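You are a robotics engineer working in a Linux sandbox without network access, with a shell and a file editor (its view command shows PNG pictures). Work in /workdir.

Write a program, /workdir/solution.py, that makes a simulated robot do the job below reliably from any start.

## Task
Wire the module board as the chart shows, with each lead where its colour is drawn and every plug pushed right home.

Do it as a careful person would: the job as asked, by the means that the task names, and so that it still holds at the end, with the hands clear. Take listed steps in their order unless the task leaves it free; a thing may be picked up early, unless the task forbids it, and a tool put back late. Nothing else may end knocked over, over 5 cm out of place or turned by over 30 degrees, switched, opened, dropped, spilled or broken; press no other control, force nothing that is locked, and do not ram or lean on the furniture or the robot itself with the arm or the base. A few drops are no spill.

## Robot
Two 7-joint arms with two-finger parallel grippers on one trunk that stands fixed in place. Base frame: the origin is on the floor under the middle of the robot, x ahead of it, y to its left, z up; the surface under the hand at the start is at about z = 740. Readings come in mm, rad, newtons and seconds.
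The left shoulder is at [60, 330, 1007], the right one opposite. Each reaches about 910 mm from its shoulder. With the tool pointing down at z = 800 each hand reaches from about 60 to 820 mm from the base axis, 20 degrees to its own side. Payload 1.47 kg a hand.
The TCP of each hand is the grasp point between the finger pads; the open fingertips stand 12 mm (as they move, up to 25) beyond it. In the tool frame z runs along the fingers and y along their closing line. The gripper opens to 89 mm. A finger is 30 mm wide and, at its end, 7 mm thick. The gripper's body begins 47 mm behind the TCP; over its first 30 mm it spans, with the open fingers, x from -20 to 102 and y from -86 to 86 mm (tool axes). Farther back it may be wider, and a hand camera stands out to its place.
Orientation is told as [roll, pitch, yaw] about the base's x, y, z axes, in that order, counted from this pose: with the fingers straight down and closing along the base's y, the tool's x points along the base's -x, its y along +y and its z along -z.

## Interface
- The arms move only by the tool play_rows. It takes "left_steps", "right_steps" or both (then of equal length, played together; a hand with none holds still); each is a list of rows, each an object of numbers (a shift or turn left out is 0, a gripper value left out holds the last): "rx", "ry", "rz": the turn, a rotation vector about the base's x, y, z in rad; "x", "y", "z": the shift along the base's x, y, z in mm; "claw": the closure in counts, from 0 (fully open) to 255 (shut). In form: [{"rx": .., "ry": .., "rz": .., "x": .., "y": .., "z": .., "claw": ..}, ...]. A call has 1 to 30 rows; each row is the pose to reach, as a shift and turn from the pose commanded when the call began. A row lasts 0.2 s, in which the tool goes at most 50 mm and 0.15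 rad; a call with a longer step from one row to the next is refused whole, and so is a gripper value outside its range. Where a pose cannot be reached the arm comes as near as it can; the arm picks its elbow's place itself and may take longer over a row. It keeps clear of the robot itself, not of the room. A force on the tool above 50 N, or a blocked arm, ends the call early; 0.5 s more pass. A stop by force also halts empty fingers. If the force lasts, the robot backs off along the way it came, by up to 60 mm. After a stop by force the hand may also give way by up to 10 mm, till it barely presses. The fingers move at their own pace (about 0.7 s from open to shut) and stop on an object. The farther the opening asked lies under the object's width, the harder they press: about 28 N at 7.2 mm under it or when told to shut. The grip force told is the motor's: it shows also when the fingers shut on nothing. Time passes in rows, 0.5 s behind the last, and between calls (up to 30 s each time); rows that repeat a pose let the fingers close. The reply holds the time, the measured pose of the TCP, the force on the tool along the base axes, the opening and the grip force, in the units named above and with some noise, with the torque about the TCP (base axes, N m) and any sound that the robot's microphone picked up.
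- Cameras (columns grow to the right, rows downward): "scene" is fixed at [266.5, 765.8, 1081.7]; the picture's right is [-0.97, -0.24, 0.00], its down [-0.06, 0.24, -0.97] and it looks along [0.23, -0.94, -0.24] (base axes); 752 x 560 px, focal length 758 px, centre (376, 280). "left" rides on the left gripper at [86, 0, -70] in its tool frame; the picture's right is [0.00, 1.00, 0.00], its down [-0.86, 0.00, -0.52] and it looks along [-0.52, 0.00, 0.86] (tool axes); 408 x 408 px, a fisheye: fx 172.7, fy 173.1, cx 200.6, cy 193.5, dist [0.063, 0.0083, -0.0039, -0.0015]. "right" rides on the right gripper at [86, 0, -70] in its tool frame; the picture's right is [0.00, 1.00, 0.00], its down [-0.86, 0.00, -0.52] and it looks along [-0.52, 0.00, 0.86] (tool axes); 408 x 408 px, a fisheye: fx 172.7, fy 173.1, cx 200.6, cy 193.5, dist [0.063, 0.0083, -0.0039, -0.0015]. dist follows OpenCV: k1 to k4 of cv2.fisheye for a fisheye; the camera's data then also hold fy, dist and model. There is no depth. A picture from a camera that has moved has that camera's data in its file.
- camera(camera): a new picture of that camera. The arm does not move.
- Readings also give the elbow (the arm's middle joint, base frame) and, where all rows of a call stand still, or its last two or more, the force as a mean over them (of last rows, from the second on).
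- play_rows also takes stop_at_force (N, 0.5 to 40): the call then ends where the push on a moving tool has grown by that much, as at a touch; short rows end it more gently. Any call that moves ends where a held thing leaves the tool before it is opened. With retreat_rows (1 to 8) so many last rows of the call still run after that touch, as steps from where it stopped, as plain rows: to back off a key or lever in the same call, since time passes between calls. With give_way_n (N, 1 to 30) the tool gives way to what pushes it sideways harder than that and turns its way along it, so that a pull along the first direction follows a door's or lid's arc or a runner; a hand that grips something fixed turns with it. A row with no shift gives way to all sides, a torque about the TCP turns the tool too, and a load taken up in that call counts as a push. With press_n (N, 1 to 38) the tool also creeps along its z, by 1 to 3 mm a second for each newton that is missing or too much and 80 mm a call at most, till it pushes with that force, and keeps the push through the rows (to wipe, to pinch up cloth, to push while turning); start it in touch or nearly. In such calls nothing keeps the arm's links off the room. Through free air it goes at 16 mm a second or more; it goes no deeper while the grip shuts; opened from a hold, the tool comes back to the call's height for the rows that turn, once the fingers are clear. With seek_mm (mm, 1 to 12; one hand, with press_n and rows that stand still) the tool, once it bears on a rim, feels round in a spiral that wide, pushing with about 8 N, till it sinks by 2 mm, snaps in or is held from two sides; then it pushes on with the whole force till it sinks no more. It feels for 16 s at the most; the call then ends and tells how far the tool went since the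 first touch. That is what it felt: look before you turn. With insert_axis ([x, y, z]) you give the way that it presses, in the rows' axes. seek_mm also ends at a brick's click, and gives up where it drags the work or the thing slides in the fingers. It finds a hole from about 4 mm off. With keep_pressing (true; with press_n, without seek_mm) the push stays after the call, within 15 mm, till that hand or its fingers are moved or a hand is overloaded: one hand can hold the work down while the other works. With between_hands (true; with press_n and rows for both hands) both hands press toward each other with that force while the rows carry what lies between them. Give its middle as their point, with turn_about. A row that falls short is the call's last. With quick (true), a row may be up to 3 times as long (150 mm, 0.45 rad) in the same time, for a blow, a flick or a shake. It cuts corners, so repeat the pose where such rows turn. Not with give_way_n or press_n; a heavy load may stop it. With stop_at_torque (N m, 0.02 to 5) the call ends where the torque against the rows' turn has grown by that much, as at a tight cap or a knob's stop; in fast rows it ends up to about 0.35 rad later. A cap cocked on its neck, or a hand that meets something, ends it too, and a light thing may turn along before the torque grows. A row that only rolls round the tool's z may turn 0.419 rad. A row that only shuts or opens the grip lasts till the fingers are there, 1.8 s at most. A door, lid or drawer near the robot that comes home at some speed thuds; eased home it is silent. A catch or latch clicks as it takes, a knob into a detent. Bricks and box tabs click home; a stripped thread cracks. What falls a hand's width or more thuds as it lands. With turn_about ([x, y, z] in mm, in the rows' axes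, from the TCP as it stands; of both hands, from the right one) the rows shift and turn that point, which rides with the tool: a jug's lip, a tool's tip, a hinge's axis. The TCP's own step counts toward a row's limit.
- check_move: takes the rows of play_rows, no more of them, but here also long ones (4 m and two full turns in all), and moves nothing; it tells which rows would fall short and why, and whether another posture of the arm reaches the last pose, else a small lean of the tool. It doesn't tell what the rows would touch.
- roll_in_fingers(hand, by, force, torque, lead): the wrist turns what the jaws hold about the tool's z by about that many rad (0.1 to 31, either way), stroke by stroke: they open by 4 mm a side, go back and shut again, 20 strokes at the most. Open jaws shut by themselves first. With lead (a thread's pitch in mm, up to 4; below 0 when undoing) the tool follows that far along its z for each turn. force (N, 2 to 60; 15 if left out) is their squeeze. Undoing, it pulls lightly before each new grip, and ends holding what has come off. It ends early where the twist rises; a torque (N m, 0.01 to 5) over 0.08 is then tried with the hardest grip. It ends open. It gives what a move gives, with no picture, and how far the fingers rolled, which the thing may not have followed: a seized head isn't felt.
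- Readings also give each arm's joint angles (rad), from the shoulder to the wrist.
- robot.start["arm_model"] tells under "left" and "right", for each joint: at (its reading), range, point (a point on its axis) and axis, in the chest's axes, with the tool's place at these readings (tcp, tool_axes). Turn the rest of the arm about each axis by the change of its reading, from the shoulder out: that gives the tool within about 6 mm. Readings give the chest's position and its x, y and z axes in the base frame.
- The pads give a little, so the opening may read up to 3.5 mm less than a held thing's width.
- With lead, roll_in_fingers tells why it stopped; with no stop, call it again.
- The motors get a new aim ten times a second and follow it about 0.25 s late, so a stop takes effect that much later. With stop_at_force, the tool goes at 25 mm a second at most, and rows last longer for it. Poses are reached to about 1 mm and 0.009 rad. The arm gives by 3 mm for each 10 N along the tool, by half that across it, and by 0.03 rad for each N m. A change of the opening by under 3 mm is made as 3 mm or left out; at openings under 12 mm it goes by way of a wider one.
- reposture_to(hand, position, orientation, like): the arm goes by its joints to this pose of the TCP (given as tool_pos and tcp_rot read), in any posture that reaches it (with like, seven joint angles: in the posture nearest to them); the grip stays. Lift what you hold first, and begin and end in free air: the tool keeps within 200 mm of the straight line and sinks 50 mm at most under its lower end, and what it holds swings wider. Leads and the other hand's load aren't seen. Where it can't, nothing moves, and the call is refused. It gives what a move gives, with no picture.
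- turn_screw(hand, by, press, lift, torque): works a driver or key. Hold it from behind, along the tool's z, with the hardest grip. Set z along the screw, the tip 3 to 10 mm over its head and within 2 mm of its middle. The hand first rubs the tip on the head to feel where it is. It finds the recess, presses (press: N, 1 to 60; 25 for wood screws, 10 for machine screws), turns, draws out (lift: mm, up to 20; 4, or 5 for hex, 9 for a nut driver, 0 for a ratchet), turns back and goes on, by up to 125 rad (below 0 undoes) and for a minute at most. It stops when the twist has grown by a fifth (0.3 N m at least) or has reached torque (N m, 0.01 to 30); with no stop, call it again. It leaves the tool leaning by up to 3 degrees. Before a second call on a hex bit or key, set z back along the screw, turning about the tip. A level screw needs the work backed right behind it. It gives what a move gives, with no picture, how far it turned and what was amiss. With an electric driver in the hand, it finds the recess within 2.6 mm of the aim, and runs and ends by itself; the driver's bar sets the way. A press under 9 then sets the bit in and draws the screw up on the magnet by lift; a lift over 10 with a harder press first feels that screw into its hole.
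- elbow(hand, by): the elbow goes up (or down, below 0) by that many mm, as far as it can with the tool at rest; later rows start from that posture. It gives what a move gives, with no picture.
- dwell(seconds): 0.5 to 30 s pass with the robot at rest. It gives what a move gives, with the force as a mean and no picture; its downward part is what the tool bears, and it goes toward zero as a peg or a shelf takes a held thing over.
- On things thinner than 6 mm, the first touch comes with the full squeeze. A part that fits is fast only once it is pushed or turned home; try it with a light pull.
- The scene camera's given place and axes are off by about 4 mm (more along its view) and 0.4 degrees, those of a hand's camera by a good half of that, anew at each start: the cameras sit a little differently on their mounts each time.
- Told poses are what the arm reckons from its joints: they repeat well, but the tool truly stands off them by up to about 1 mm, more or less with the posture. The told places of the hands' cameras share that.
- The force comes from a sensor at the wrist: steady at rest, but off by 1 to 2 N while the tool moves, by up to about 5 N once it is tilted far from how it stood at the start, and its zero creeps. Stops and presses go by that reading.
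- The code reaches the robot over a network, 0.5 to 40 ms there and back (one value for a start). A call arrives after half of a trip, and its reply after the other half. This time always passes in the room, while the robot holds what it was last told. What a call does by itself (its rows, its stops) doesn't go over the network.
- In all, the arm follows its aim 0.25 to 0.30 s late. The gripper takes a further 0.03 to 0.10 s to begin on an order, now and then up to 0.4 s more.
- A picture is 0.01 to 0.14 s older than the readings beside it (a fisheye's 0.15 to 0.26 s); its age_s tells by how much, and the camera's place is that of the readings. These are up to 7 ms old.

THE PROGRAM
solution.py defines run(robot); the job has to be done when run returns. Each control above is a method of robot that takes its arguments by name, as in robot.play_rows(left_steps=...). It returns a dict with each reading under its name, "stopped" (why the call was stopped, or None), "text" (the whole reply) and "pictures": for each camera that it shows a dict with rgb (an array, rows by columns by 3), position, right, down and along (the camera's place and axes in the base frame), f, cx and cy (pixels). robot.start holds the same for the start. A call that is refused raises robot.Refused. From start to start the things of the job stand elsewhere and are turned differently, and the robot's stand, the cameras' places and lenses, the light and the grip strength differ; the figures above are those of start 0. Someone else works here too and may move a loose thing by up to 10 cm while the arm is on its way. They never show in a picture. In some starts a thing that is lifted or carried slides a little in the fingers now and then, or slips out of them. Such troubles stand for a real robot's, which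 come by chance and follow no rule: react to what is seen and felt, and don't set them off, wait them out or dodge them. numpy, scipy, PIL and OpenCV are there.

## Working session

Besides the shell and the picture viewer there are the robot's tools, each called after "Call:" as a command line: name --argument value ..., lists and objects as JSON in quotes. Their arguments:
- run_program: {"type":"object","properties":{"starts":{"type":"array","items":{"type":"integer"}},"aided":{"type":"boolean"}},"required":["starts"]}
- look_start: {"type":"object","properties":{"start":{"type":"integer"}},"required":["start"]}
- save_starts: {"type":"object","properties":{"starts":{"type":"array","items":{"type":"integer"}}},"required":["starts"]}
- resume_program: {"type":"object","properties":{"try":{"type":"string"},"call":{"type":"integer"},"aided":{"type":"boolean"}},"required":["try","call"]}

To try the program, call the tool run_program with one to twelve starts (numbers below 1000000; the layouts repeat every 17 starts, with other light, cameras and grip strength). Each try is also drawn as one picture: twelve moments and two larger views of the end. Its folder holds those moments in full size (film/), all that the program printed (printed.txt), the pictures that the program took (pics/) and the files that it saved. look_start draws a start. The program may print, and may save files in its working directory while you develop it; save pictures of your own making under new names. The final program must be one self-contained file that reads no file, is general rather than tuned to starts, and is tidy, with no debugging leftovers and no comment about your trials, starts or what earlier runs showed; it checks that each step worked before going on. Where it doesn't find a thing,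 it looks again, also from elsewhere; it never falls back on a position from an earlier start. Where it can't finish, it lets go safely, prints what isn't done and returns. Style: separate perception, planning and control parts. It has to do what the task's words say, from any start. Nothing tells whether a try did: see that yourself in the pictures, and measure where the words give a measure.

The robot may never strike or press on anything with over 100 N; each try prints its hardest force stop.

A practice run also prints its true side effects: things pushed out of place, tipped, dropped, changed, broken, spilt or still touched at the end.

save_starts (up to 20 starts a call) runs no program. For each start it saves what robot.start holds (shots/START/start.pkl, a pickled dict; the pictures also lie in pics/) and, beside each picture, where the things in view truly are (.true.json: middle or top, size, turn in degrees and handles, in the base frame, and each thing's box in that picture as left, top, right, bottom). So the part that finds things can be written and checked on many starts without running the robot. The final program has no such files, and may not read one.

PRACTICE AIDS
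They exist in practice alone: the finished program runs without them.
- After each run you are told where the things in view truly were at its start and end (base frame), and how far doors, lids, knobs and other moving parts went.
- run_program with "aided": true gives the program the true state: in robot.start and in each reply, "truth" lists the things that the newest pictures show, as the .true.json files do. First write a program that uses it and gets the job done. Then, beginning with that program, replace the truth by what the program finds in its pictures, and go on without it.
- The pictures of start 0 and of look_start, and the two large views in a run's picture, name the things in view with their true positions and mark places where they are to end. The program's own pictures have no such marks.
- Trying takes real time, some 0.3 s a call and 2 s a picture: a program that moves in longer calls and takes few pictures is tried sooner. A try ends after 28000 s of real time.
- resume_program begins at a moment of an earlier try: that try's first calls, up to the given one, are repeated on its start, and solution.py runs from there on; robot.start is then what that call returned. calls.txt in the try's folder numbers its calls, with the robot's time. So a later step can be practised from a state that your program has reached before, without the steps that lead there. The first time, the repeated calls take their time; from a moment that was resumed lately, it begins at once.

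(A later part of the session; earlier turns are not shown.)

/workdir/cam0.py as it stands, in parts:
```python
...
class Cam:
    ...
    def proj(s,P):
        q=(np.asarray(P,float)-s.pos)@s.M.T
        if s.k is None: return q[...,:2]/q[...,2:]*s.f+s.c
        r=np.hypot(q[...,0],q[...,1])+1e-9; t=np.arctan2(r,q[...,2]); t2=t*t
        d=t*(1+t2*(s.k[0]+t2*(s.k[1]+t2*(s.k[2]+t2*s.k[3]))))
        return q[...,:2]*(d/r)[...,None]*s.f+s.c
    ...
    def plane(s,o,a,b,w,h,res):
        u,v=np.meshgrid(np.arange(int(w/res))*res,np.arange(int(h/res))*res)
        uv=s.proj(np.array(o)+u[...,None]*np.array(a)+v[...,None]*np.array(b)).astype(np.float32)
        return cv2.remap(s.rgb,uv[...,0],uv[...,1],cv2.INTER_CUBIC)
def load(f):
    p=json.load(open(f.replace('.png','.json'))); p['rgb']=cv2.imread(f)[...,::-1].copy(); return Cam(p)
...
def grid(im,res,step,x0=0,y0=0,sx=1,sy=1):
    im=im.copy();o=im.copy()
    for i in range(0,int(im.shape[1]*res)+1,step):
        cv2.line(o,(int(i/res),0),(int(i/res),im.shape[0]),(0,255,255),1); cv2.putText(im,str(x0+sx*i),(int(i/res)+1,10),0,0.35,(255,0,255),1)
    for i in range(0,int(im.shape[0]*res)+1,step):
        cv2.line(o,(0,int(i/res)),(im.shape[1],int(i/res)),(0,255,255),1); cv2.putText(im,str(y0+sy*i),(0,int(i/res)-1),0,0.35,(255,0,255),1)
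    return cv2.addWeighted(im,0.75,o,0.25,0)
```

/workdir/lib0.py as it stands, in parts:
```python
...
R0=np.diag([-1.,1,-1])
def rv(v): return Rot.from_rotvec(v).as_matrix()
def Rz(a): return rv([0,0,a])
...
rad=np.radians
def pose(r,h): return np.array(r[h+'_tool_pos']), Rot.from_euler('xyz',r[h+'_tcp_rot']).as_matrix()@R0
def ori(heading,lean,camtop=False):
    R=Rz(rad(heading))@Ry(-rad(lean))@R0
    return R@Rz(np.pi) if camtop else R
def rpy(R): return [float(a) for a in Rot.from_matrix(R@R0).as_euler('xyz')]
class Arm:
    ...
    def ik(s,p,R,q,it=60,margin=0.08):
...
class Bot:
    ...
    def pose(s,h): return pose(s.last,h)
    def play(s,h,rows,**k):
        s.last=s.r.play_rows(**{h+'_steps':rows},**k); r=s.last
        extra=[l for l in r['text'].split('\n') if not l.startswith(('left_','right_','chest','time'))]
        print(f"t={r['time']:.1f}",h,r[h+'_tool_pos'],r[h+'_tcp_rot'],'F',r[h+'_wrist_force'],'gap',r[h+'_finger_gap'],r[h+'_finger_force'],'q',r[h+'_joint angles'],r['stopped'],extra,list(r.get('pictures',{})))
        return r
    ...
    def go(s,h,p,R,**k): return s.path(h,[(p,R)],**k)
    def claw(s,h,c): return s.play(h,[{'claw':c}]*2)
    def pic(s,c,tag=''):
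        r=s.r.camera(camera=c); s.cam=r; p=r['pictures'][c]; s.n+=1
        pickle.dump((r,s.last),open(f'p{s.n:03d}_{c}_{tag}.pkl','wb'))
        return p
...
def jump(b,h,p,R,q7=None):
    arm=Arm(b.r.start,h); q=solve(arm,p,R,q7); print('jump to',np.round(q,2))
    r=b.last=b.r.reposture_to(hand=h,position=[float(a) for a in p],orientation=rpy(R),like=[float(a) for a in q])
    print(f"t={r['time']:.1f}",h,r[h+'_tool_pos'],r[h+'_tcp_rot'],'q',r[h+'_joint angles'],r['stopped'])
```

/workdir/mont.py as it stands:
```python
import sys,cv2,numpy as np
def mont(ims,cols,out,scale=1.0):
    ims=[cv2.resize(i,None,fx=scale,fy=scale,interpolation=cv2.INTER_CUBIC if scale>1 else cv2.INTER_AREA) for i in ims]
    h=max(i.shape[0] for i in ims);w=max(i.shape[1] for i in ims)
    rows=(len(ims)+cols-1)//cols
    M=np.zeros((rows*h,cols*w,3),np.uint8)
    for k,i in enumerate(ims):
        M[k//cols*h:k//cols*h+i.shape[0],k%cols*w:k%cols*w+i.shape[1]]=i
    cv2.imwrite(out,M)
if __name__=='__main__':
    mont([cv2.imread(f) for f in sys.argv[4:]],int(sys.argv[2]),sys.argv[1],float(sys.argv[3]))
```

```bash
cd /workdir; cat >> lib0.py <<'E'
import sys
_log=open('log.txt','w')
def print(*a,**k):
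    _log.write(' '.join(str(x) for x in a)+'\n'); _log.flush()
E
cat > e5.py <<'E'
SOCK=[np.array([651,-50+(2-i//2)*98+(24 if i%2==0 else -24),776.]) for i in range(10)]
AL=30
def grasp_pose(c,hd,al=AL):
    R=ori(hd,al); n=Rz(rad(hd))[:,0]
    corner=np.array(c,float)-16*n; corner[2]=741.5
    return corner-R@np.array([15,0,26.]),R
def tr(b,col):
    b.pic('scene'); print([(t['centre'],t.get('yaw'),t.get('tilt')) for t in b.cam['truth'] if t['name']==col+' plug'])
def run(robot):
    b=Bot(robot); h='right'; c=[559,-138,747]; hd=-8; sock=SOCK[4]
    b.go('left',[430,330,1100],R0)
    p,R=grasp_pose(c,hd)
    jump(b,h,p+[0,0,40],R)
    b.go(h,p+[0,0,30],R,claw=165)
    b.go(h,p,R,step=10); b.claw(h,255)
    p,Rg=b.pose(h); cin=Rg.T@(np.array(c)-p)
    for z in (60,130,220,330):
        b.go(h,p+[0,0,z],R); tr(b,'yellow')
    Rt=ori(0,60,True)
    jump(b,h,[560,-100,1050],Rt,-2.5); tr(b,'yellow')
    b.go(h,[560,-100,950],Rt); tr(b,'yellow')
    b.go(h,sock+[0,0,100]-Rt@cin,Rt); tr(b,'yellow')
    b.go(h,sock+[0,0,33]-Rt@cin,Rt); b.go(h,sock+[0,0,33]-Rt@cin,Rt); b.play(h,[{},{}]); b.pic(h); tr(b,'yellow')
    for z in (28,26,24,22,20,18,16,14,12,10,8,6):
        p,_=b.pose(h); r=b.play(h,[{'z':-2}]*3)
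        if r[h+'_wrist_force'][2]>25: break
    tr(b,'yellow'); b.pic(h)
    b.claw(h,165)
    p,R=b.pose(h); b.go(h,p-70*R[:,2],R); b.pic(h); tr(b,'yellow')
E
cat lib0.py e5.py > solution.py
```

```text
(no output)
```

Call:
run_program --starts '[0]' --aided true

```text
start 0: the program crashed; ended at 13 s after 14 calls; force stops 0; side effects: wt yellow lead a is still touched; picture: runs/008_start0/film.png
truly, at the start (base frame, mm): red lead middle [431.0, 213.0, 743.0]; red plug middle [535.0, 213.0, 747.0], turned -103.0 degrees; red plug middle [524.0, 168.0, 747.0], turned -103.0 degrees; yellow lead middle [456.0, -147.0, 743.0]; yellow plug middle [559.0, -138.0, 747.0], turned -98.0 degrees; yellow plug middle [553.0, -184.0, 747.0], turned -98.0 degrees; green lead middle [430.0, -316.0, 743.0]; green plug middle [500.0, -241.0, 747.0], turned -56.0 degrees; green plug middle [526.0, -279.0, 747.0], turned -56.0 degrees; black lead middle [425.0, 76.0, 743.0]; black plug middle [521.0, 112.0, 747.0], turned -83.0 degrees; black plug middle [527.0, 66.0, 747.0], turned -83.0 degrees; blue lead middle [463.0, -2.0, 743.0]; blue plug middle [565.0, 8.0, 747.0], turned -97.0 degrees; blue plug middle [559.0, -37.0, 747.0], turned -97.0 degrees
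truly, at the end (base frame, mm): red lead middle [431.0, 213.0, 743.0]; red plug middle [535.0, 213.0, 747.0], turned -103.0 degrees; red plug middle [524.0, 168.0, 747.0], turned -103.0 degrees; yellow lead middle [469.0, -109.0, 955.0]; yellow plug middle [559.0, -139.0, 1078.0], turned -97.0 degrees; yellow plug middle [427.0, -100.0, 784.0], turned 90.0 degrees; green lead middle [430.0, -316.0, 743.0]; green plug middle [500.0, -241.0, 747.0], turned -56.0 degrees; green plug middle [526.0, -279.0, 747.0], turned -56.0 degrees; black lead middle [425.0, 76.0, 743.0]; black plug middle [521.0, 112.0, 747.0], turned -83.0 degrees; black plug middle [527.0, 66.0, 747.0], turned -83.0 degrees; blue lead middle [463.0, -2.0, 743.0]; blue plug middle [565.0, 8.0, 747.0], turned -97.0 degrees; blue plug middle [559.0, -37.0, 747.0], turned -97.0 degrees; spacer pillar middle [447.0, 475.0, 762.0], turned -90.0 degrees
Traceback (most recent call last):
  File "solution.py", line 116, in run
    jump(b,h,[560,-100,1050],Rt,-2.5); tr(b,'yellow')
    ~~~~^^^^^^^^^^^^^^^^^^^^^^^^^^^^^
  File "solution.py", line 91, in jump
    r=b.last=b.r.reposture_to(hand=h,position=[float(a) for a in p],orientation=rpy(R),like=[float(a) for a in q])
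             ~~~~~~~~~~~~~~~~^^^^^^^^^^^^^^^^^^^^^^^^^^^^^^^^^^^^^^^^^^^^^^^^^^^^^^^^^^^^^^^^^^^^^^^^^^^^^^^^^^^^^
Refused: it found no way there; nothing moved
```

```bash
cd /workdir; d=$(ls -d runs/* | tail -1); sed -e 's/q \[[^]]*\]//; s/"right joints allow[^"]*"//' $d/log.txt | tail -n +6 | cut -c1-220; python3 mont.py v/a.png 3 0.8 $(ls $d/pics/*scene.png | sed -n '2,9p;11p')
```

```text
t=7.8 right [543.4, -136.6, 771.6] [-0.002, -0.522, -0.141] F [0.6, 0.1, 0.0] gap 14.0 28.1  None [] []
t=8.9 right [543.8, -136.4, 832.0] [-0.002, -0.522, -0.143] F [0.6, -0.3, -0.4] gap 14.0 27.8  None [] []
[([559.0, -138.0, 807.0], -97.0, 89), ([553.0, -183.0, 747.0], -99.0, 90)]
t=10.1 right [543.0, -136.2, 901.3] [0.003, -0.52, -0.14] F [0.5, 0.0, -0.4] gap 14.0 27.6  None [] []
[([558.0, -138.0, 877.0], -97.0, 89), ([551.0, -194.0, 747.0], 164.0, 90)]
t=11.4 right [543.3, -136.3, 991.1] [0.005, -0.52, -0.138] F [0.5, 0.1, -0.7] gap 14.0 28.0  None [] []
[([559.0, -138.0, 967.0], -97.0, 89), ([551.0, -190.0, 751.0], 112.0, 74)]
t=12.8 right [543.5, -136.5, 1101.8] [0.0, -0.529, -0.141] F [0.8, -0.3, -0.3] gap 14.0 27.9  None [] []
[([559.0, -139.0, 1078.0], -97.0, 89), ([423.0, -101.0, 787.0], 93.0, 10)]
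jump to [ 0.71  0.11  0.13  2.11  1.63 -0.71 -1.16]
```

View /workdir/v/a.png

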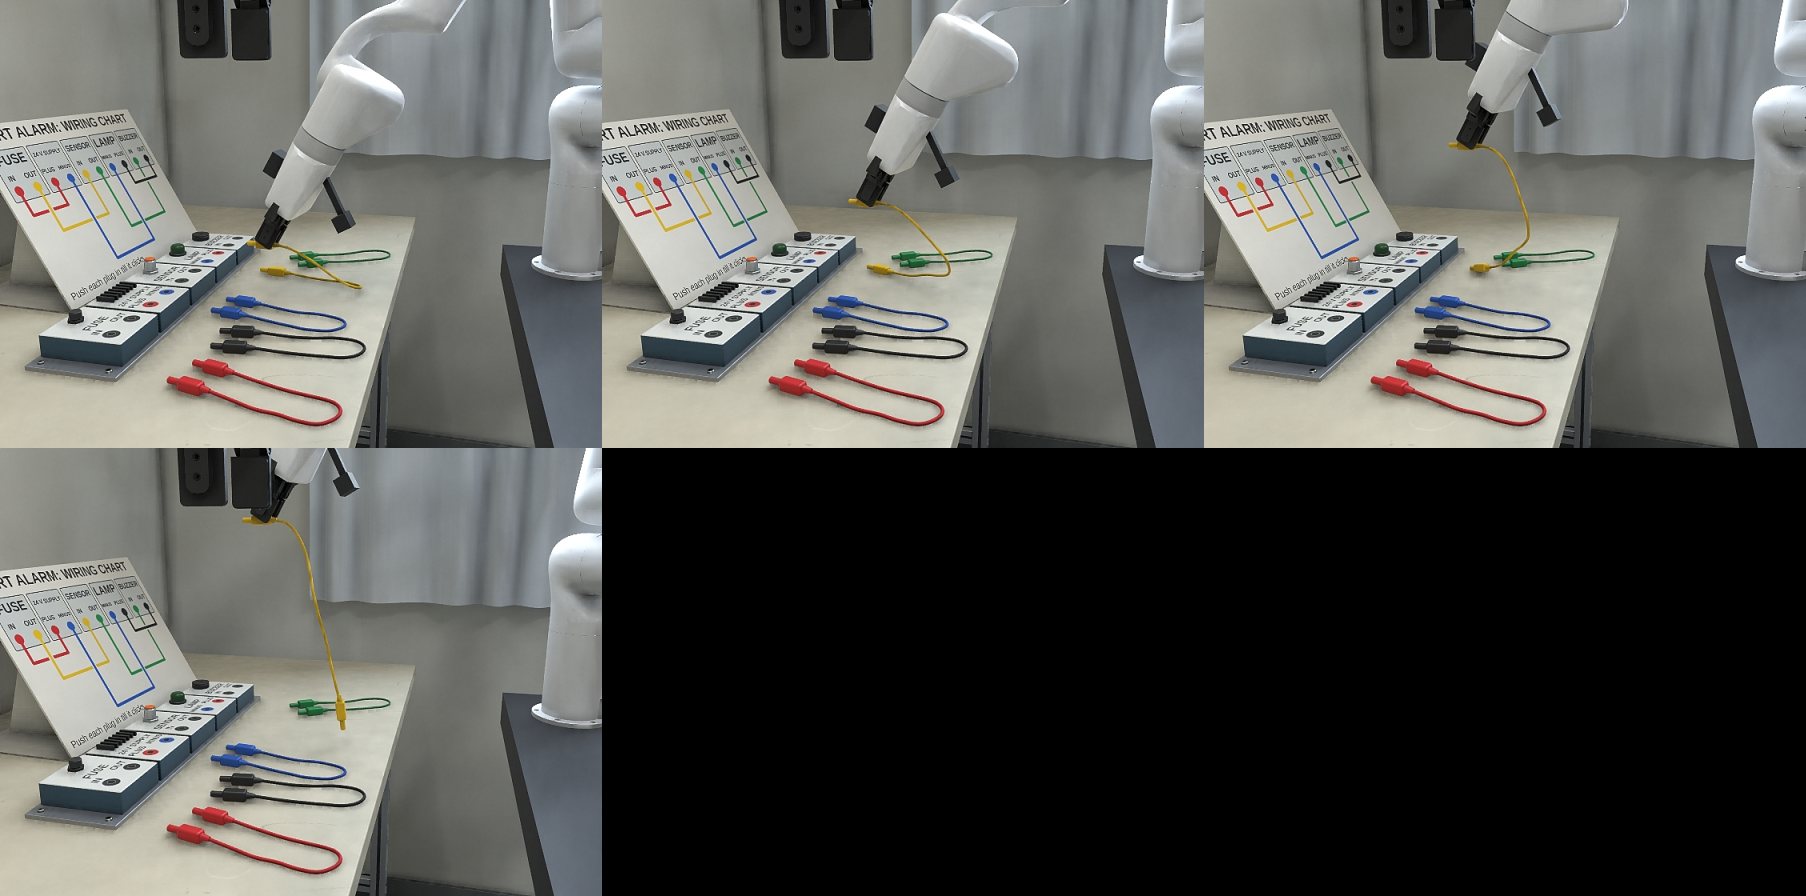

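```bash
cd /workdir; cat > t.py <<'E'
from cam0 import *
import collections
np.set_printoptions(precision=0,suppress=True,linewidth=220)
for s in range(17):
  for h in ('left','right')[s%2:s%2+1]:
    c=load(f'shots/{s}/pics/000_{h}.png'); T=json.load(open(f'shots/{s}/pics/000_{h}.true.json'))['things']
    D={}
    for t in sorted(T,key=lambda t:-abs(t['centre'][1]-c.pos[1])):
        if 'plug' in t['name']:
            uv=c.proj(np.array(t['centre'])+[0,0,3]); u,v=np.round(uv).astype(int)
            w=c.rgb[v-3:v+4,u-3:u+4].reshape(-1,3).astype(float)
            k=np.argsort(w.sum(1) if 'black' in t['name'] else -(w.max(1)-w.min(1)))[:12]
            D[t['name'][:3]]=np.median(w[k],0)
    uv=c.proj([[x,c.pos[1]+y,740] for x in (430,470,510) for y in range(-100,100,10)]).astype(int)
    print(s,h[0],' '.join(f'{k}{D[k]}' for k in sorted(D)),'tab',np.median(c.rgb[uv[:,1],uv[:,0]],0),'grip',np.median(c.rgb[340:380,170:230].reshape(-1,3),0))
for s in (0,8,11):
  import glob
  for f in sorted(glob.glob(f'runs/007_start{s}/pics/*right.png')):
    c=load(f); x,y={0:(651,-50),8:(650,100),11:(702,0)}[s]
    g=lambda P:np.median(c.rgb[tuple(np.clip(c.proj(P),0,407).astype(int).T[::-1])],0)
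    print(s,g([[x-18,y+k,776] for k in range(-200,50,7)]),g([[x-70,y+k,740] for k in range(-200,50,7)]),g([[x-26,y+k,758] for k in range(-200,50,7)]),end='|')
  print()
E
python3 t.py
```

```text
0 l bla[56. 54. 52.] blu[ 52.  92. 175.] gre[ 58. 128.  82.] red[194.  63.  66.] yel[207. 171.  48.] tab [187. 181. 168.] grip [173. 178. 186.]
1 r bla[45. 42. 38.] blu[ 62.  90. 153.] gre[ 60. 122.  74.] red[172.  60.  58.] yel[201. 162.  48.] tab [157. 148. 128.] grip [147. 144. 134.]
2 l bla[45. 42. 36.] blu[ 52.  80. 152.] gre[31. 80. 44.] red[192.  68.  68.] yel[180. 146.  36.] tab [177. 168. 150.] grip [129. 131. 131.]
3 r bla[33. 36. 33.] blu[ 48.  82. 150.] gre[ 40. 108.  62.] red[166.  54.  56.] yel[166. 143.  41.] tab [137. 138. 122.] grip [162. 173. 174.]
4 l bla[35. 35. 34.] blu[ 36.  68. 138.] gre[38. 94. 58.] red[162.  58.  61.] yel[165. 135.  39.] tab [149. 142. 130.] grip [111. 116. 123.]
5 r bla[50. 50. 48.] blu[ 80. 120. 210.] gre[ 68. 150.  92.] red[222.  88.  91.] yel[252. 214.  76.] tab [211. 209. 190.] grip [174. 184. 194.]
6 l bla[44. 44. 44.] blu[ 44.  75. 146.] gre[40. 94. 56.] red[166.  56.  60.] yel[172. 143.  42.] tab [162. 159. 150.] grip [163. 171. 177.]
7 r bla[48. 49. 50.] blu[ 51.  80. 158.] gre[ 50. 110.  72.] red[148.  54.  58.] yel[176. 148.  54.] tab [161. 159. 150.] grip [195. 206. 220.]
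8 l bla[55. 46. 42.] blu[ 60.  85. 150.] gre[ 61. 113.  64.] red[212.  58.  52.] yel[230. 177.  52.] tab [220. 192. 165.] grip [205. 193. 187.]
9 r bla[22. 21. 19.] blu[ 36.  57. 106.] gre[33. 83. 49.] red[116.  37.  39.] yel[132. 106.  23.] tab [110. 104.  92.] grip [131. 134. 139.]
10 l bla[54. 52. 49.] blu[ 50.  84. 158.] gre[ 47. 114.  66.] red[194.  68.  68.] yel[194. 156.  40.] tab [184. 174. 157.] grip [115. 117. 115.]
11 r bla[55. 54. 48.] blu[ 74. 110. 188.] gre[ 76. 154.  95.] red[201.  80.  76.] yel[250. 210.  76.] tab [216. 209. 186.] grip [161. 164. 162.]
12 l bla[43. 45. 44.] blu[ 40.  70. 136.] gre[40. 86. 58.] red[151.  48.  50.] yel[156. 134.  40.] tab [139. 141. 126.] grip [141. 155. 161.]
13 r bla[44. 46. 46.] blu[ 52.  88. 170.] gre[ 48. 124.  77.] red[172.  66.  67.] yel[206. 175.  52.] tab [185. 188. 176.] grip [163. 174. 187.]
14 l bla[44. 43. 42.] blu[ 55.  96. 181.] gre[ 64. 139.  86.] red[214.  62.  62.] yel[237. 192.  52.] tab [205. 191. 170.] grip [183. 182. 184.]
15 r bla[32. 33. 34.] blu[ 38.  66. 128.] gre[32. 86. 50.] red[133.  46.  48.] yel[138. 118.  31.] tab [122. 123. 112.] grip [126. 137. 147.]
16 l bla[45. 42. 36.] blu[ 54.  82. 142.] gre[44. 94. 54.] red[176.  57.  56.] yel[182. 143.  36.] tab [166. 152. 132.] grip [142. 138. 133.]
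0 [180. 185. 189.] [159. 154. 144.] [42. 51. 60.]|0 [186. 191. 197.] [168. 160. 151.] [46. 55. 65.]|0 [202. 208. 214.] [155. 152. 145.] [44. 56. 66.]|0 [198. 202. 206.] [168. 160. 152.] [53. 66. 78.]|0 [184. 188. 192.] [156. 152. 142.] [60. 70. 79.]|0 [186. 188. 192.] [120. 118. 121.] [68. 76. 85.]|0 [180. 182. 184.] [154. 150. 144.] [72. 77. 83.]|0 [196. 199. 201.] [170. 166. 156.] [64. 73. 82.]|0 [166. 168. 170.] [145. 140. 132.] [46. 56. 64.]|
8 [222. 208. 199.] [198. 180. 158.] [47. 55. 60.]|8 [202. 190. 182.] [183. 166. 144.] [42. 50. 55.]|8 [191. 179. 169.] [176. 160. 139.] [44. 50. 52.]|8 [188. 177. 168.] [171. 156. 135.] [68. 68. 70.]|8 [220. 208. 196.] [203. 184. 162.] [138. 134. 134.]|8 [208. 195. 184.] [186. 170. 146.] [134. 128. 128.]|8 [194. 182. 171.] [182. 166. 144.] [148. 140. 139.]|8 [196. 184. 173.] [183. 166. 145.] [127. 122. 122.]|8 [22. 19. 16.] [26. 22. 20.] [30. 27. 24.]|
11 [250. 245. 240.] [199. 188. 170.] [49. 60. 64.]|11 [213. 212. 208.] [180. 174. 155.] [41. 51. 55.]|11 [243. 243. 236.] [194. 182. 168.] [49. 62. 67.]|11 [229. 229. 222.] [186. 178. 162.] [61. 70. 74.]|11 [237. 236. 230.] [200. 192. 176.] [61. 69. 74.]|11 [227. 226. 220.] [162. 155. 137.] [56. 66. 68.]|11 [241. 241. 234.] [204. 194. 176.] [65. 74. 78.]|11 [222. 221. 216.] [190. 180. 162.] [58. 68. 71.]|11 [224. 224. 218.] [180. 172. 148.] [56. 66. 71.]|
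```

```bash
cd /workdir; cat > t.py <<'E'
from cam0 import *
from lib0 import rv
from mont import mont
import glob
fs=sorted(glob.glob('runs/007_start11/pics/*t.png'))[2:]
E={'right':[-1.12,0.36,-5.09,4.11,2.63,-3.99],'left':[1.56,1.6,-2.35,-1,-.83,.84]}
cs=[]
for f in fs:
    c=load(f); e=np.array(E['left' if 'left' in f else 'right']); c.pos=c.pos+e[:3]@c.M; c.M=rv(e[3:]/1000)@c.M; cs.append(c); print(f[-13:],c.pos.round(),c.M[2].round(2))
o=np.array([701.75,-.5,0])
a=grid(cs[5].plane(o+[160,0,744],[0,-1,0],[-1,0,0],300,220,0.33),0.33,20,0,160,-1,-1)
b=grid(cs[13].plane(o+[160,300,744],[0,-1,0],[-1,0,0],300,220,0.33),0.33,20,300,160,-1,-1)
c=grid(cs[0].plane(o+[65,0,880],[0,-1,0],[0,0,-1],300,140,0.33),0.33,20,0,880,-1,-1)
d=grid(cs[9].plane(o+[65,280,880],[0,-1,0],[0,0,-1],300,140,0.33),0.33,20,280,880,-1,-1)
mont([x[...,::-1] for x in (b,a,d,c)],2,'v/a.png')
mont([cs[i].rgb[...,::-1] for i in (2,3,10,11)],4,'v/b.png',1.15)
E
python3 t.py
```

```text
004_right.png [ 392. -121. 1076.] [ 0.52 -0.01 -0.86]
008_right.png [ 500. -121.  939.] [ 0.66  0.   -0.75]
012_right.png [ 509. -122. 1066.] [ 0.38  0.14 -0.92]
015_right.png [ 559.  -50. 1016.] [ 0.32  0.01 -0.95]
019_right.png [ 579. -148.  974.] [ 0.48 -0.   -0.88]
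022_right.png [ 593. -129.  989.] [-0.02 -0.01 -1.  ]
026_right.png [ 556. -138. 1051.] [-0.2  -0.03 -0.98]
029_right.png [ 545. -242.  969.] [ 0.26  0.58 -0.78]
/036_left.png [ 394.  120. 1073.] [ 0.52  0.   -0.86]
/039_left.png [502. 121. 937.] [ 0.65  0.   -0.76]
/043_left.png [ 508.  121. 1062.] [ 0.38 -0.14 -0.91]
/046_left.png [ 558.   47. 1012.] [ 0.33  0.   -0.95]
/050_left.png [579. 147. 970.] [ 0.48 -0.01 -0.88]
/053_left.png [591. 129. 986.] [-0.01  0.01 -1.  ]
/057_left.png [ 553.  138. 1047.] [-0.19  0.03 -0.98]
/061_left.png [545. 238. 967.] [ 0.27 -0.57 -0.78]
```

View /workdir/v/a.png

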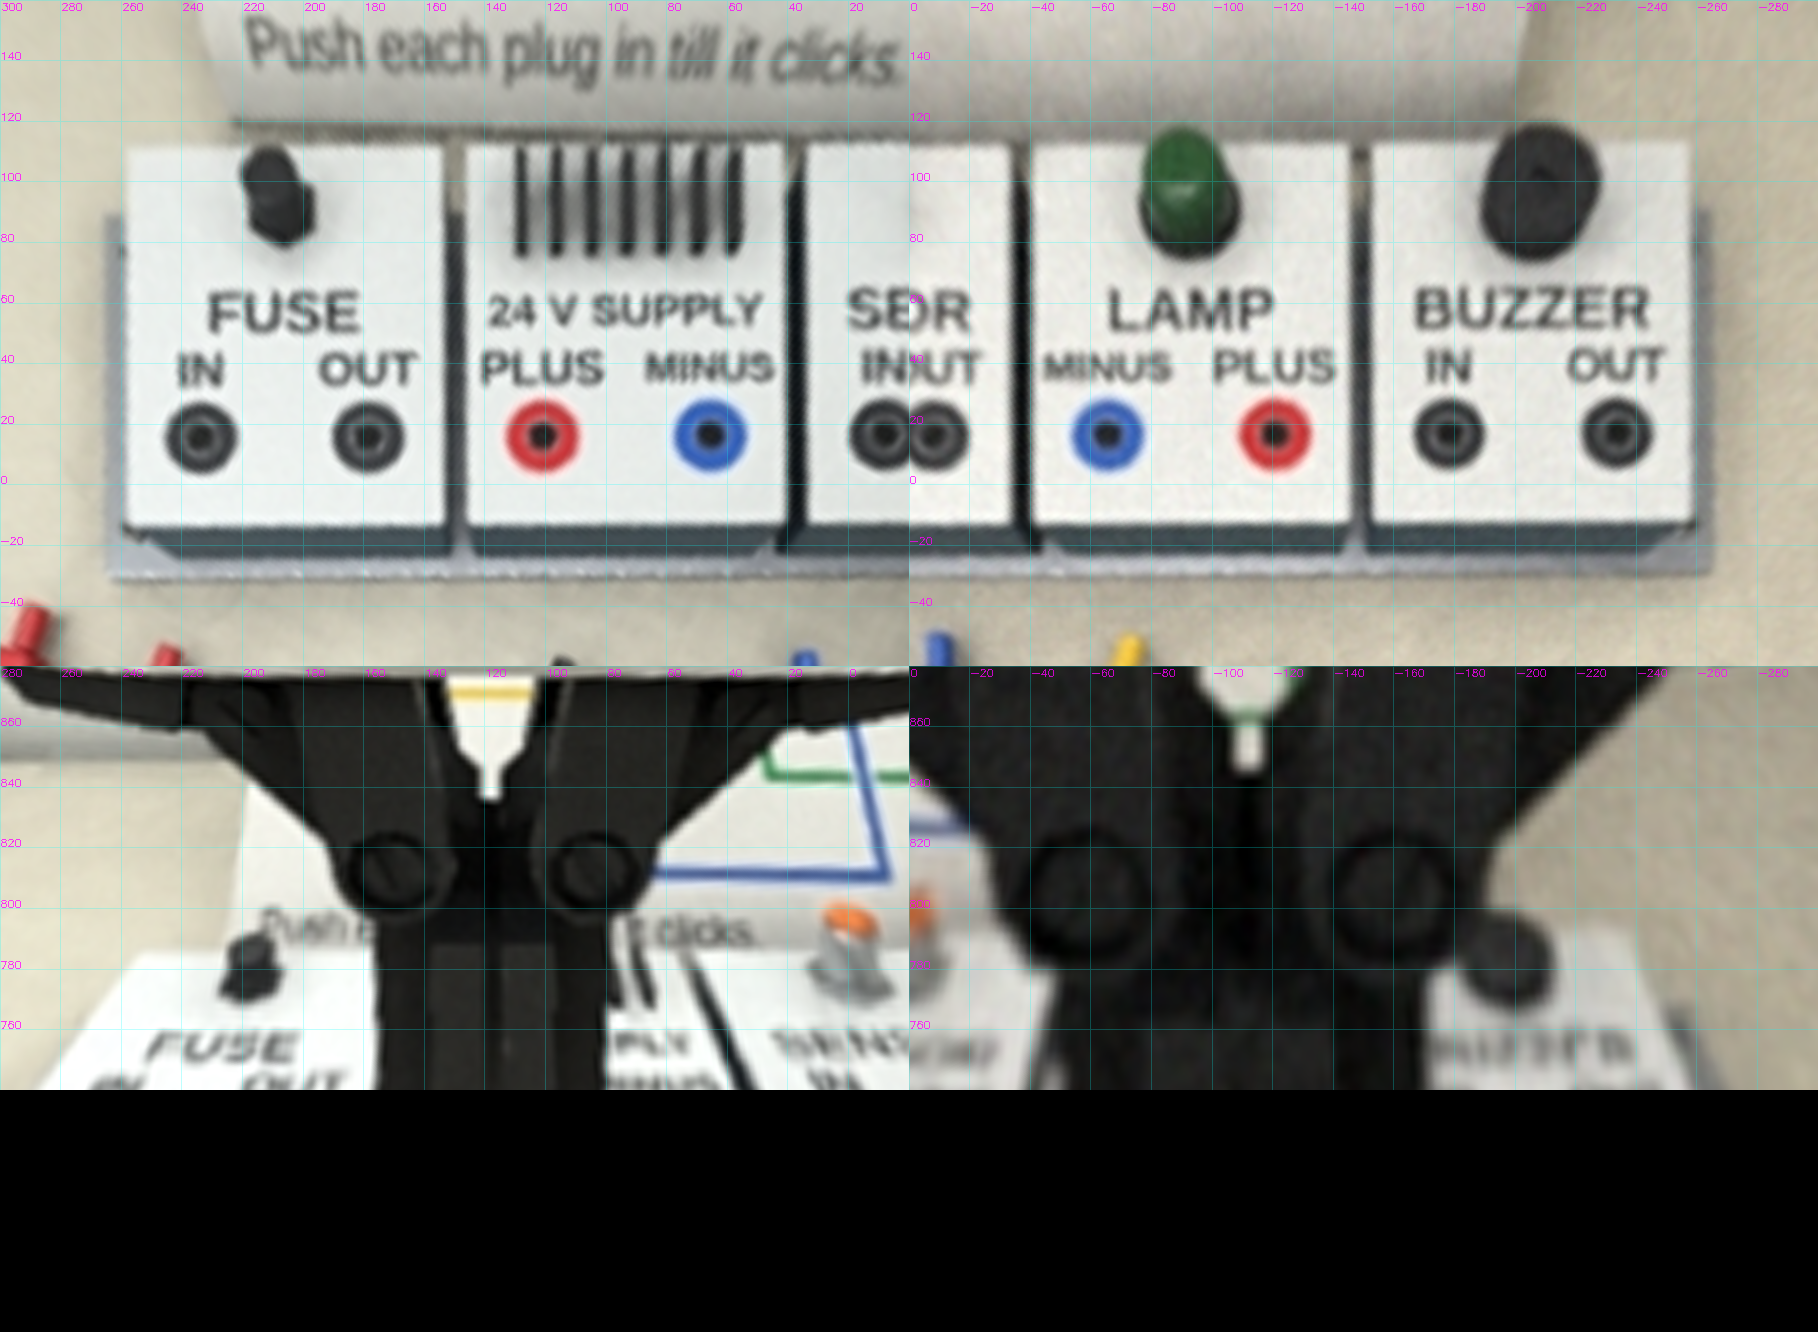

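View /workdir/v/b.png

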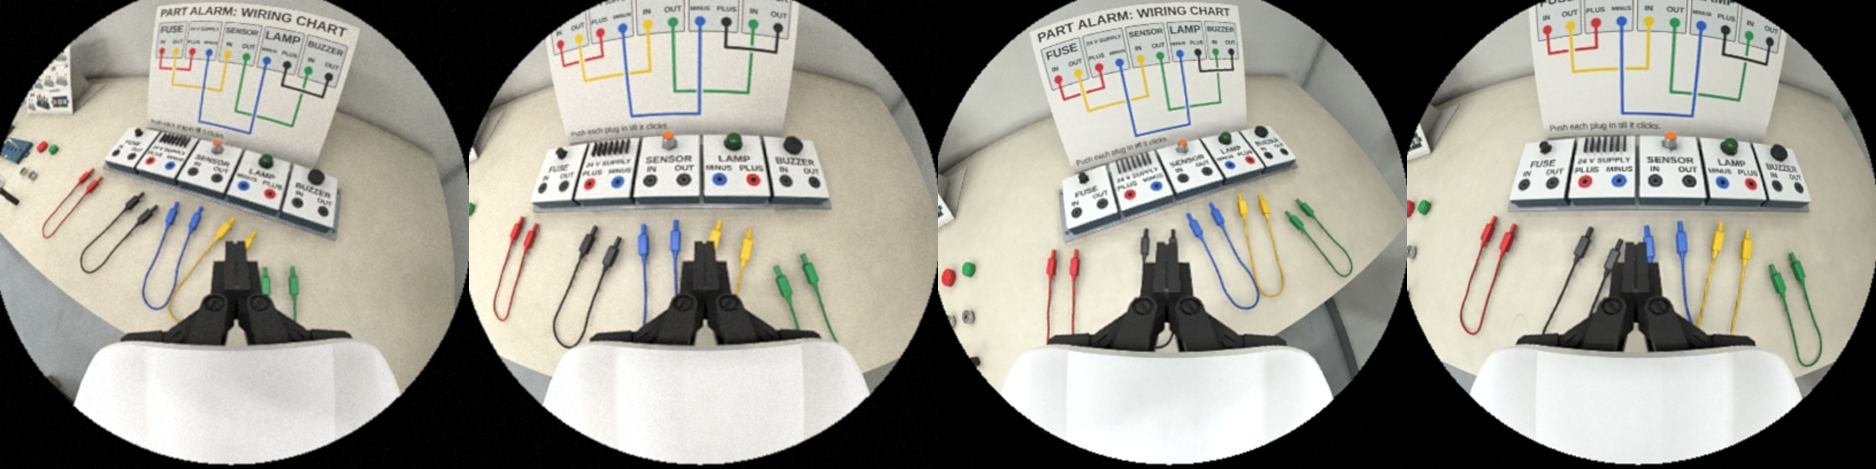

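```bash
cd /workdir; cat > e5.py <<'E'
SOCK=[np.array([651,-50+(2-i//2)*98+(24 if i%2==0 else -24),776.]) for i in range(10)]
AL=30
def grasp_pose(c,hd,al=AL):
    R=ori(hd,al); n=Rz(rad(hd))[:,0]
    corner=np.array(c,float)-16*n; corner[2]=741.5
    return corner-R@np.array([15,0,26.]),R
def tr(b,col):
    b.pic('scene'); print([(t['centre'],t.get('yaw'),t.get('tilt')) for t in b.cam['truth'] if t['name']==col+' plug'])
def run(robot):
    b=Bot(robot); h='right'; c=[559,-138,747]; hd=-8; sock=SOCK[4]
    b.go('left',[430,330,1100],R0)
    p,R=grasp_pose(c,hd)
    jump(b,h,p+[0,0,40],R)
    b.go(h,p+[0,0,30],R,claw=165)
    b.go(h,p+[0,0,-6],R,step=5,stop_at_force=5); b.play(h,[{},{},{}]); b.go(h,p,R); b.claw(h,255)
    p,Rg=b.pose(h); cin=Rg.T@(np.array(c)-p)
    b.go(h,p+[0,0,40],R)
    c0=np.array(c)+[0,0,60]; c1=sock+[-20,0,70]
    for t in (.25,.5,.75,1):
        Rt=ori(hd-hd*t,AL+(90-2*AL)*t)@Rz(np.pi*t); pp=c0+(c1-c0)*t-Rt@cin
        arm=Arm(robot.start,h); q,n=arm.ik(pp,Rt,b.last[h+'_joint angles'])
        r=b.last=robot.reposture_to(hand=h,position=list(map(float,pp)),orientation=rpy(Rt),like=list(map(float,q))); print(r['time'],q.round(2),r[h+'_joint angles']); tr(b,'yellow')
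    b.go(h,sock+[0,0,33]-Rt@cin,Rt); b.go(h,sock+[0,0,33]-Rt@cin,Rt); b.play(h,[{},{}]); b.pic(h); tr(b,'yellow')
    for z in range(12):
        r=b.play(h,[{'z':-2.5}]*3)
        if r[h+'_wrist_force'][2]>25: break
    tr(b,'yellow'); b.pic(h)
    b.claw(h,165)
    p,R=b.pose(h); b.go(h,p-70*R[:,2],R); b.pic(h); tr(b,'yellow')
E
cat lib0.py e5.py > solution.py
```

```text
(no output)
```

Call:
run_program --starts '[0]' --aided true

```text
start 0: the program ran to its end; ended at 39 s after 39 calls; force stops 0; side effects: none; picture: runs/009_start0/film.png
truly, at the start (base frame, mm): red lead middle [431.0, 213.0, 743.0]; red plug middle [535.0, 213.0, 747.0], turned -103.0 degrees; red plug middle [524.0, 168.0, 747.0], turned -103.0 degrees; yellow lead middle [456.0, -147.0, 743.0]; yellow plug middle [559.0, -138.0, 747.0], turned -98.0 degrees; yellow plug middle [553.0, -184.0, 747.0], turned -98.0 degrees; green lead middle [430.0, -316.0, 743.0]; green plug middle [500.0, -241.0, 747.0], turned -56.0 degrees; green plug middle [526.0, -279.0, 747.0], turned -56.0 degrees; black lead middle [425.0, 76.0, 743.0]; black plug middle [521.0, 112.0, 747.0], turned -83.0 degrees; black plug middle [527.0, 66.0, 747.0], turned -83.0 degrees; blue lead middle [463.0, -2.0, 743.0]; blue plug middle [565.0, 8.0, 747.0], turned -97.0 degrees; blue plug middle [559.0, -37.0, 747.0], turned -97.0 degrees
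truly, at the end (base frame, mm): red lead middle [431.0, 213.0, 743.0]; red plug middle [535.0, 213.0, 747.0], turned -103.0 degrees; red plug middle [524.0, 168.0, 747.0], turned -103.0 degrees; yellow lead middle [636.0, 21.0, 804.0]; yellow plug middle [652.0, -26.0, 788.0], turned 90.0 degrees; yellow plug middle [576.0, -71.0, 749.0], turned 63.0 degrees; green lead middle [430.0, -316.0, 743.0]; green plug middle [500.0, -241.0, 747.0], turned -56.0 degrees; green plug middle [526.0, -279.0, 747.0], turned -56.0 degrees; black lead middle [425.0, 76.0, 743.0]; black plug middle [521.0, 112.0, 747.0], turned -83.0 degrees; black plug middle [527.0, 66.0, 747.0], turned -83.0 degrees; blue lead middle [463.0, -2.0, 743.0]; blue plug middle [565.0, 8.0, 747.0], turned -97.0 degrees; blue plug middle [559.0, -37.0, 747.0], turned -97.0 degrees; wiring chart middle [875.0, -161.0, 873.0], turned -92.0 degrees
```

```bash
cd /workdir; d=$(ls -d runs/* | tail -1); sed -e 's/q \[[^]]*\]//; s/"right joints allow[^"]*"//' $d/log.txt | tail -n +5 | cut -c1-200; python3 mont.py v/a.png 3 0.8 $(ls $d/pics/*scene.png | sed -n '2,5p;7,8p')
```

```text
t=7.9 right [544.4, -136.2, 769.3] [-0.003, -0.522, -0.141] F [0.5, -0.4, 0.1] gap 31.6 0.1  stopped in row 8 (right hand): the force on the tool changed by as much as was asked; the commanded pose no
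t=9.0 right [544.4, -136.2, 769.3] [-0.003, -0.522, -0.141] F [0.6, -0.4, -0.1] gap 31.6 0.0  None [] []
t=9.8 right [542.6, -135.6, 771.5] [0.005, -0.517, -0.145] F [0.6, 0.0, -0.4] gap 31.6 0.0  None [] []
t=10.9 right [542.5, -135.5, 771.5] [0.005, -0.517, -0.145] F [0.6, 0.0, -0.4] gap 14.0 27.6  None [] []
t=11.8 right [542.0, -135.9, 811.4] [-0.002, -0.527, -0.138] F [0.6, -0.3, -0.2] gap 14.0 28.0  None [] []
13.7 [ 0.89  0.29 -0.49  2.26 -1.28  0.21 -0.58] [0.878, 0.29, -0.471, 2.255, -1.281, 0.211, -0.571]
[([577.0, -110.0, 817.0], -135.0, 88), ([556.0, -181.0, 748.0], -135.0, 90)]
15.7 [ 1.04  0.37 -0.59  2.16 -1.56  0.22  0.53] [1.023, 0.363, -0.576, 2.164, -1.567, 0.227, 0.536]
[([594.0, -83.0, 827.0], 176.0, 69), ([545.0, -153.0, 747.0], 171.0, 90)]
17.6 [ 1.06  0.42 -0.55  2.08 -1.81  0.3   1.57] [1.035, 0.414, -0.532, 2.084, -1.819, 0.314, 1.58]
[([612.0, -55.0, 836.0], 120.0, 38), ([555.0, -110.0, 748.0], 78.0, 86)]
19.4 [ 0.99  0.45 -0.42  2.03 -1.99  0.45  2.52] [0.967, 0.452, -0.398, 2.026, -1.997, 0.456, 2.522]
[([631.0, -26.0, 845.0], 91.0, 0), ([574.0, -74.0, 750.0], 87.0, 77)]
t=20.4 right [625.7, -26.0, 825.9] [0.004, 1.047, -3.137] F [0.9, 0.6, 0.2] gap 14.0 27.8  None [] []
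t=21.1 right [626.8, -26.2, 825.5] [0.005, 1.045, -3.135] F [1.0, 0.2, 0.3] gap 14.0 27.6  None [] []
t=22.0 right [626.7, -26.2, 825.6] [0.005, 1.045, -3.135] F [0.9, 0.2, 0.1] gap 14.0 28.2  None [] []
[([650.0, -26.0, 808.0], 91.0, 0), ([576.0, -71.0, 749.0], 63.0, 79)]
t=23.2 right [626.9, -26.0, 823.7] [0.005, 1.045, -3.135] F [1.1, 0.2, -0.1] gap 14.0 27.7  None [] []
t=24.4 right [627.3, -26.2, 820.8] [0.005, 1.048, -3.134] F [1.0, 0.0, 0.7] gap 14.0 27.7  None [] []
t=25.5 right [627.9, -26.2, 819.8] [0.003, 1.053, -3.138] F [2.0, 0.1, 3.0] gap 14.0 27.7  None [] []
t=26.6 right [628.3, -25.9, 817.5] [0.002, 1.053, -3.14] F [3.2, 0.8, 2.8] gap 14.0 27.4  None [] []
t=27.8 right [628.2, -26.1, 816.1] [0.002, 1.054, -3.14] F [1.9, 0.1, 4.7] gap 14.0 27.9  None [] []
t=28.9 right [628.0, -26.1, 812.3] [0.003, 1.052, -3.138] F [2.6, 0.6, 3.4] gap 14.0 27.8  None [] []
t=30.0 right [627.9, -26.0, 811.6] [0.004, 1.054, -3.138] F [0.9, 0.0, 6.1] gap 14.0 27.9  None [] []
t=31.2 right [628.1, -26.1, 810.7] [0.004, 1.058, -3.138] F [-0.7, -0.7, 9.2] gap 14.0 27.3  None [] []
t=32.3 right [628.1, -26.1, 809.9] [-0.009, 1.056, 3.128] F [-2.3, -1.6, 11.9] gap 14.0 27.7  None [] []
t=33.5 right [627.9, -26.1, 809.4] [-0.011, 1.059, 3.126] F [-3.6, -2.4, 15.0] gap 14.0 28.0  None [] []
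t=34.6 right [628.1, -26.1, 805.4] [-0.007, 1.058, 3.129] F [-1.4, -1.3, 11.9] gap 14.0 27.8  None [, 'heard: snap'] []
t=35.7 right [628.1, -26.0, 805.4] [-0.009, 1.058, 3.128] F [-4.4, -2.6, 16.9] gap 14.0 27.7  None [] []
[([652.0, -26.0, 788.0], 90.0, 0), ([576.0, -71.0, 749.0], 63.0, 79)]
t=38.0 right [628.1, -26.0, 805.4] [-0.007, 1.059, 3.13] F [1.2, 0.3, 0.2] gap 30.8 0.0  None [] []
t=39.1 right [565.3, -26.3, 829.0] [0.002, 1.04, -3.142] F [0.9, -0.2, -0.1] gap 30.8 0.0  None [] []
[([652.0, -26.0, 788.0], 90.0, 0), ([576.0, -71.0, 749.0], 63.0, 79)]
```

View /workdir/v/a.png

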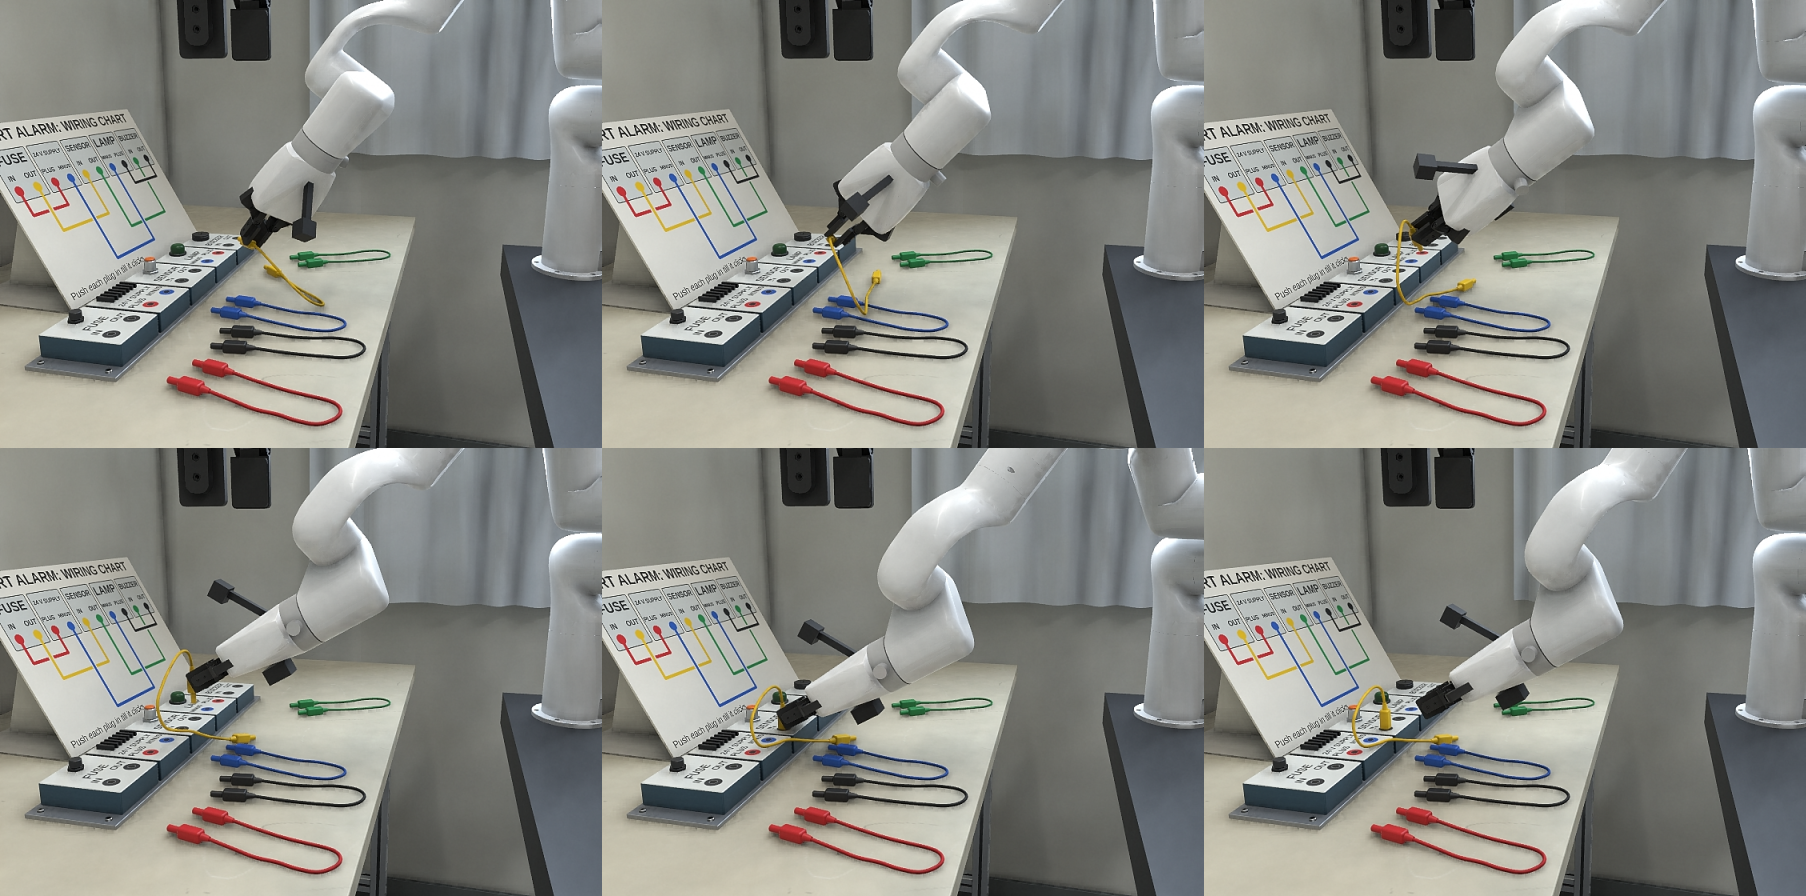

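```bash
cd /workdir; cat > t.py <<'E'
import cv2,glob
from mont import mont
fs=sorted(glob.glob('runs/009_start0/pics/*right.png'))[1:]+sorted(glob.glob('runs/006_start0/pics/*right.png'))[1:2]
mont([cv2.imread(f)[190:290,160:250] for f in fs],4,'v/a.png',5)
E
python3 t.py
```

```text
(no output)
```

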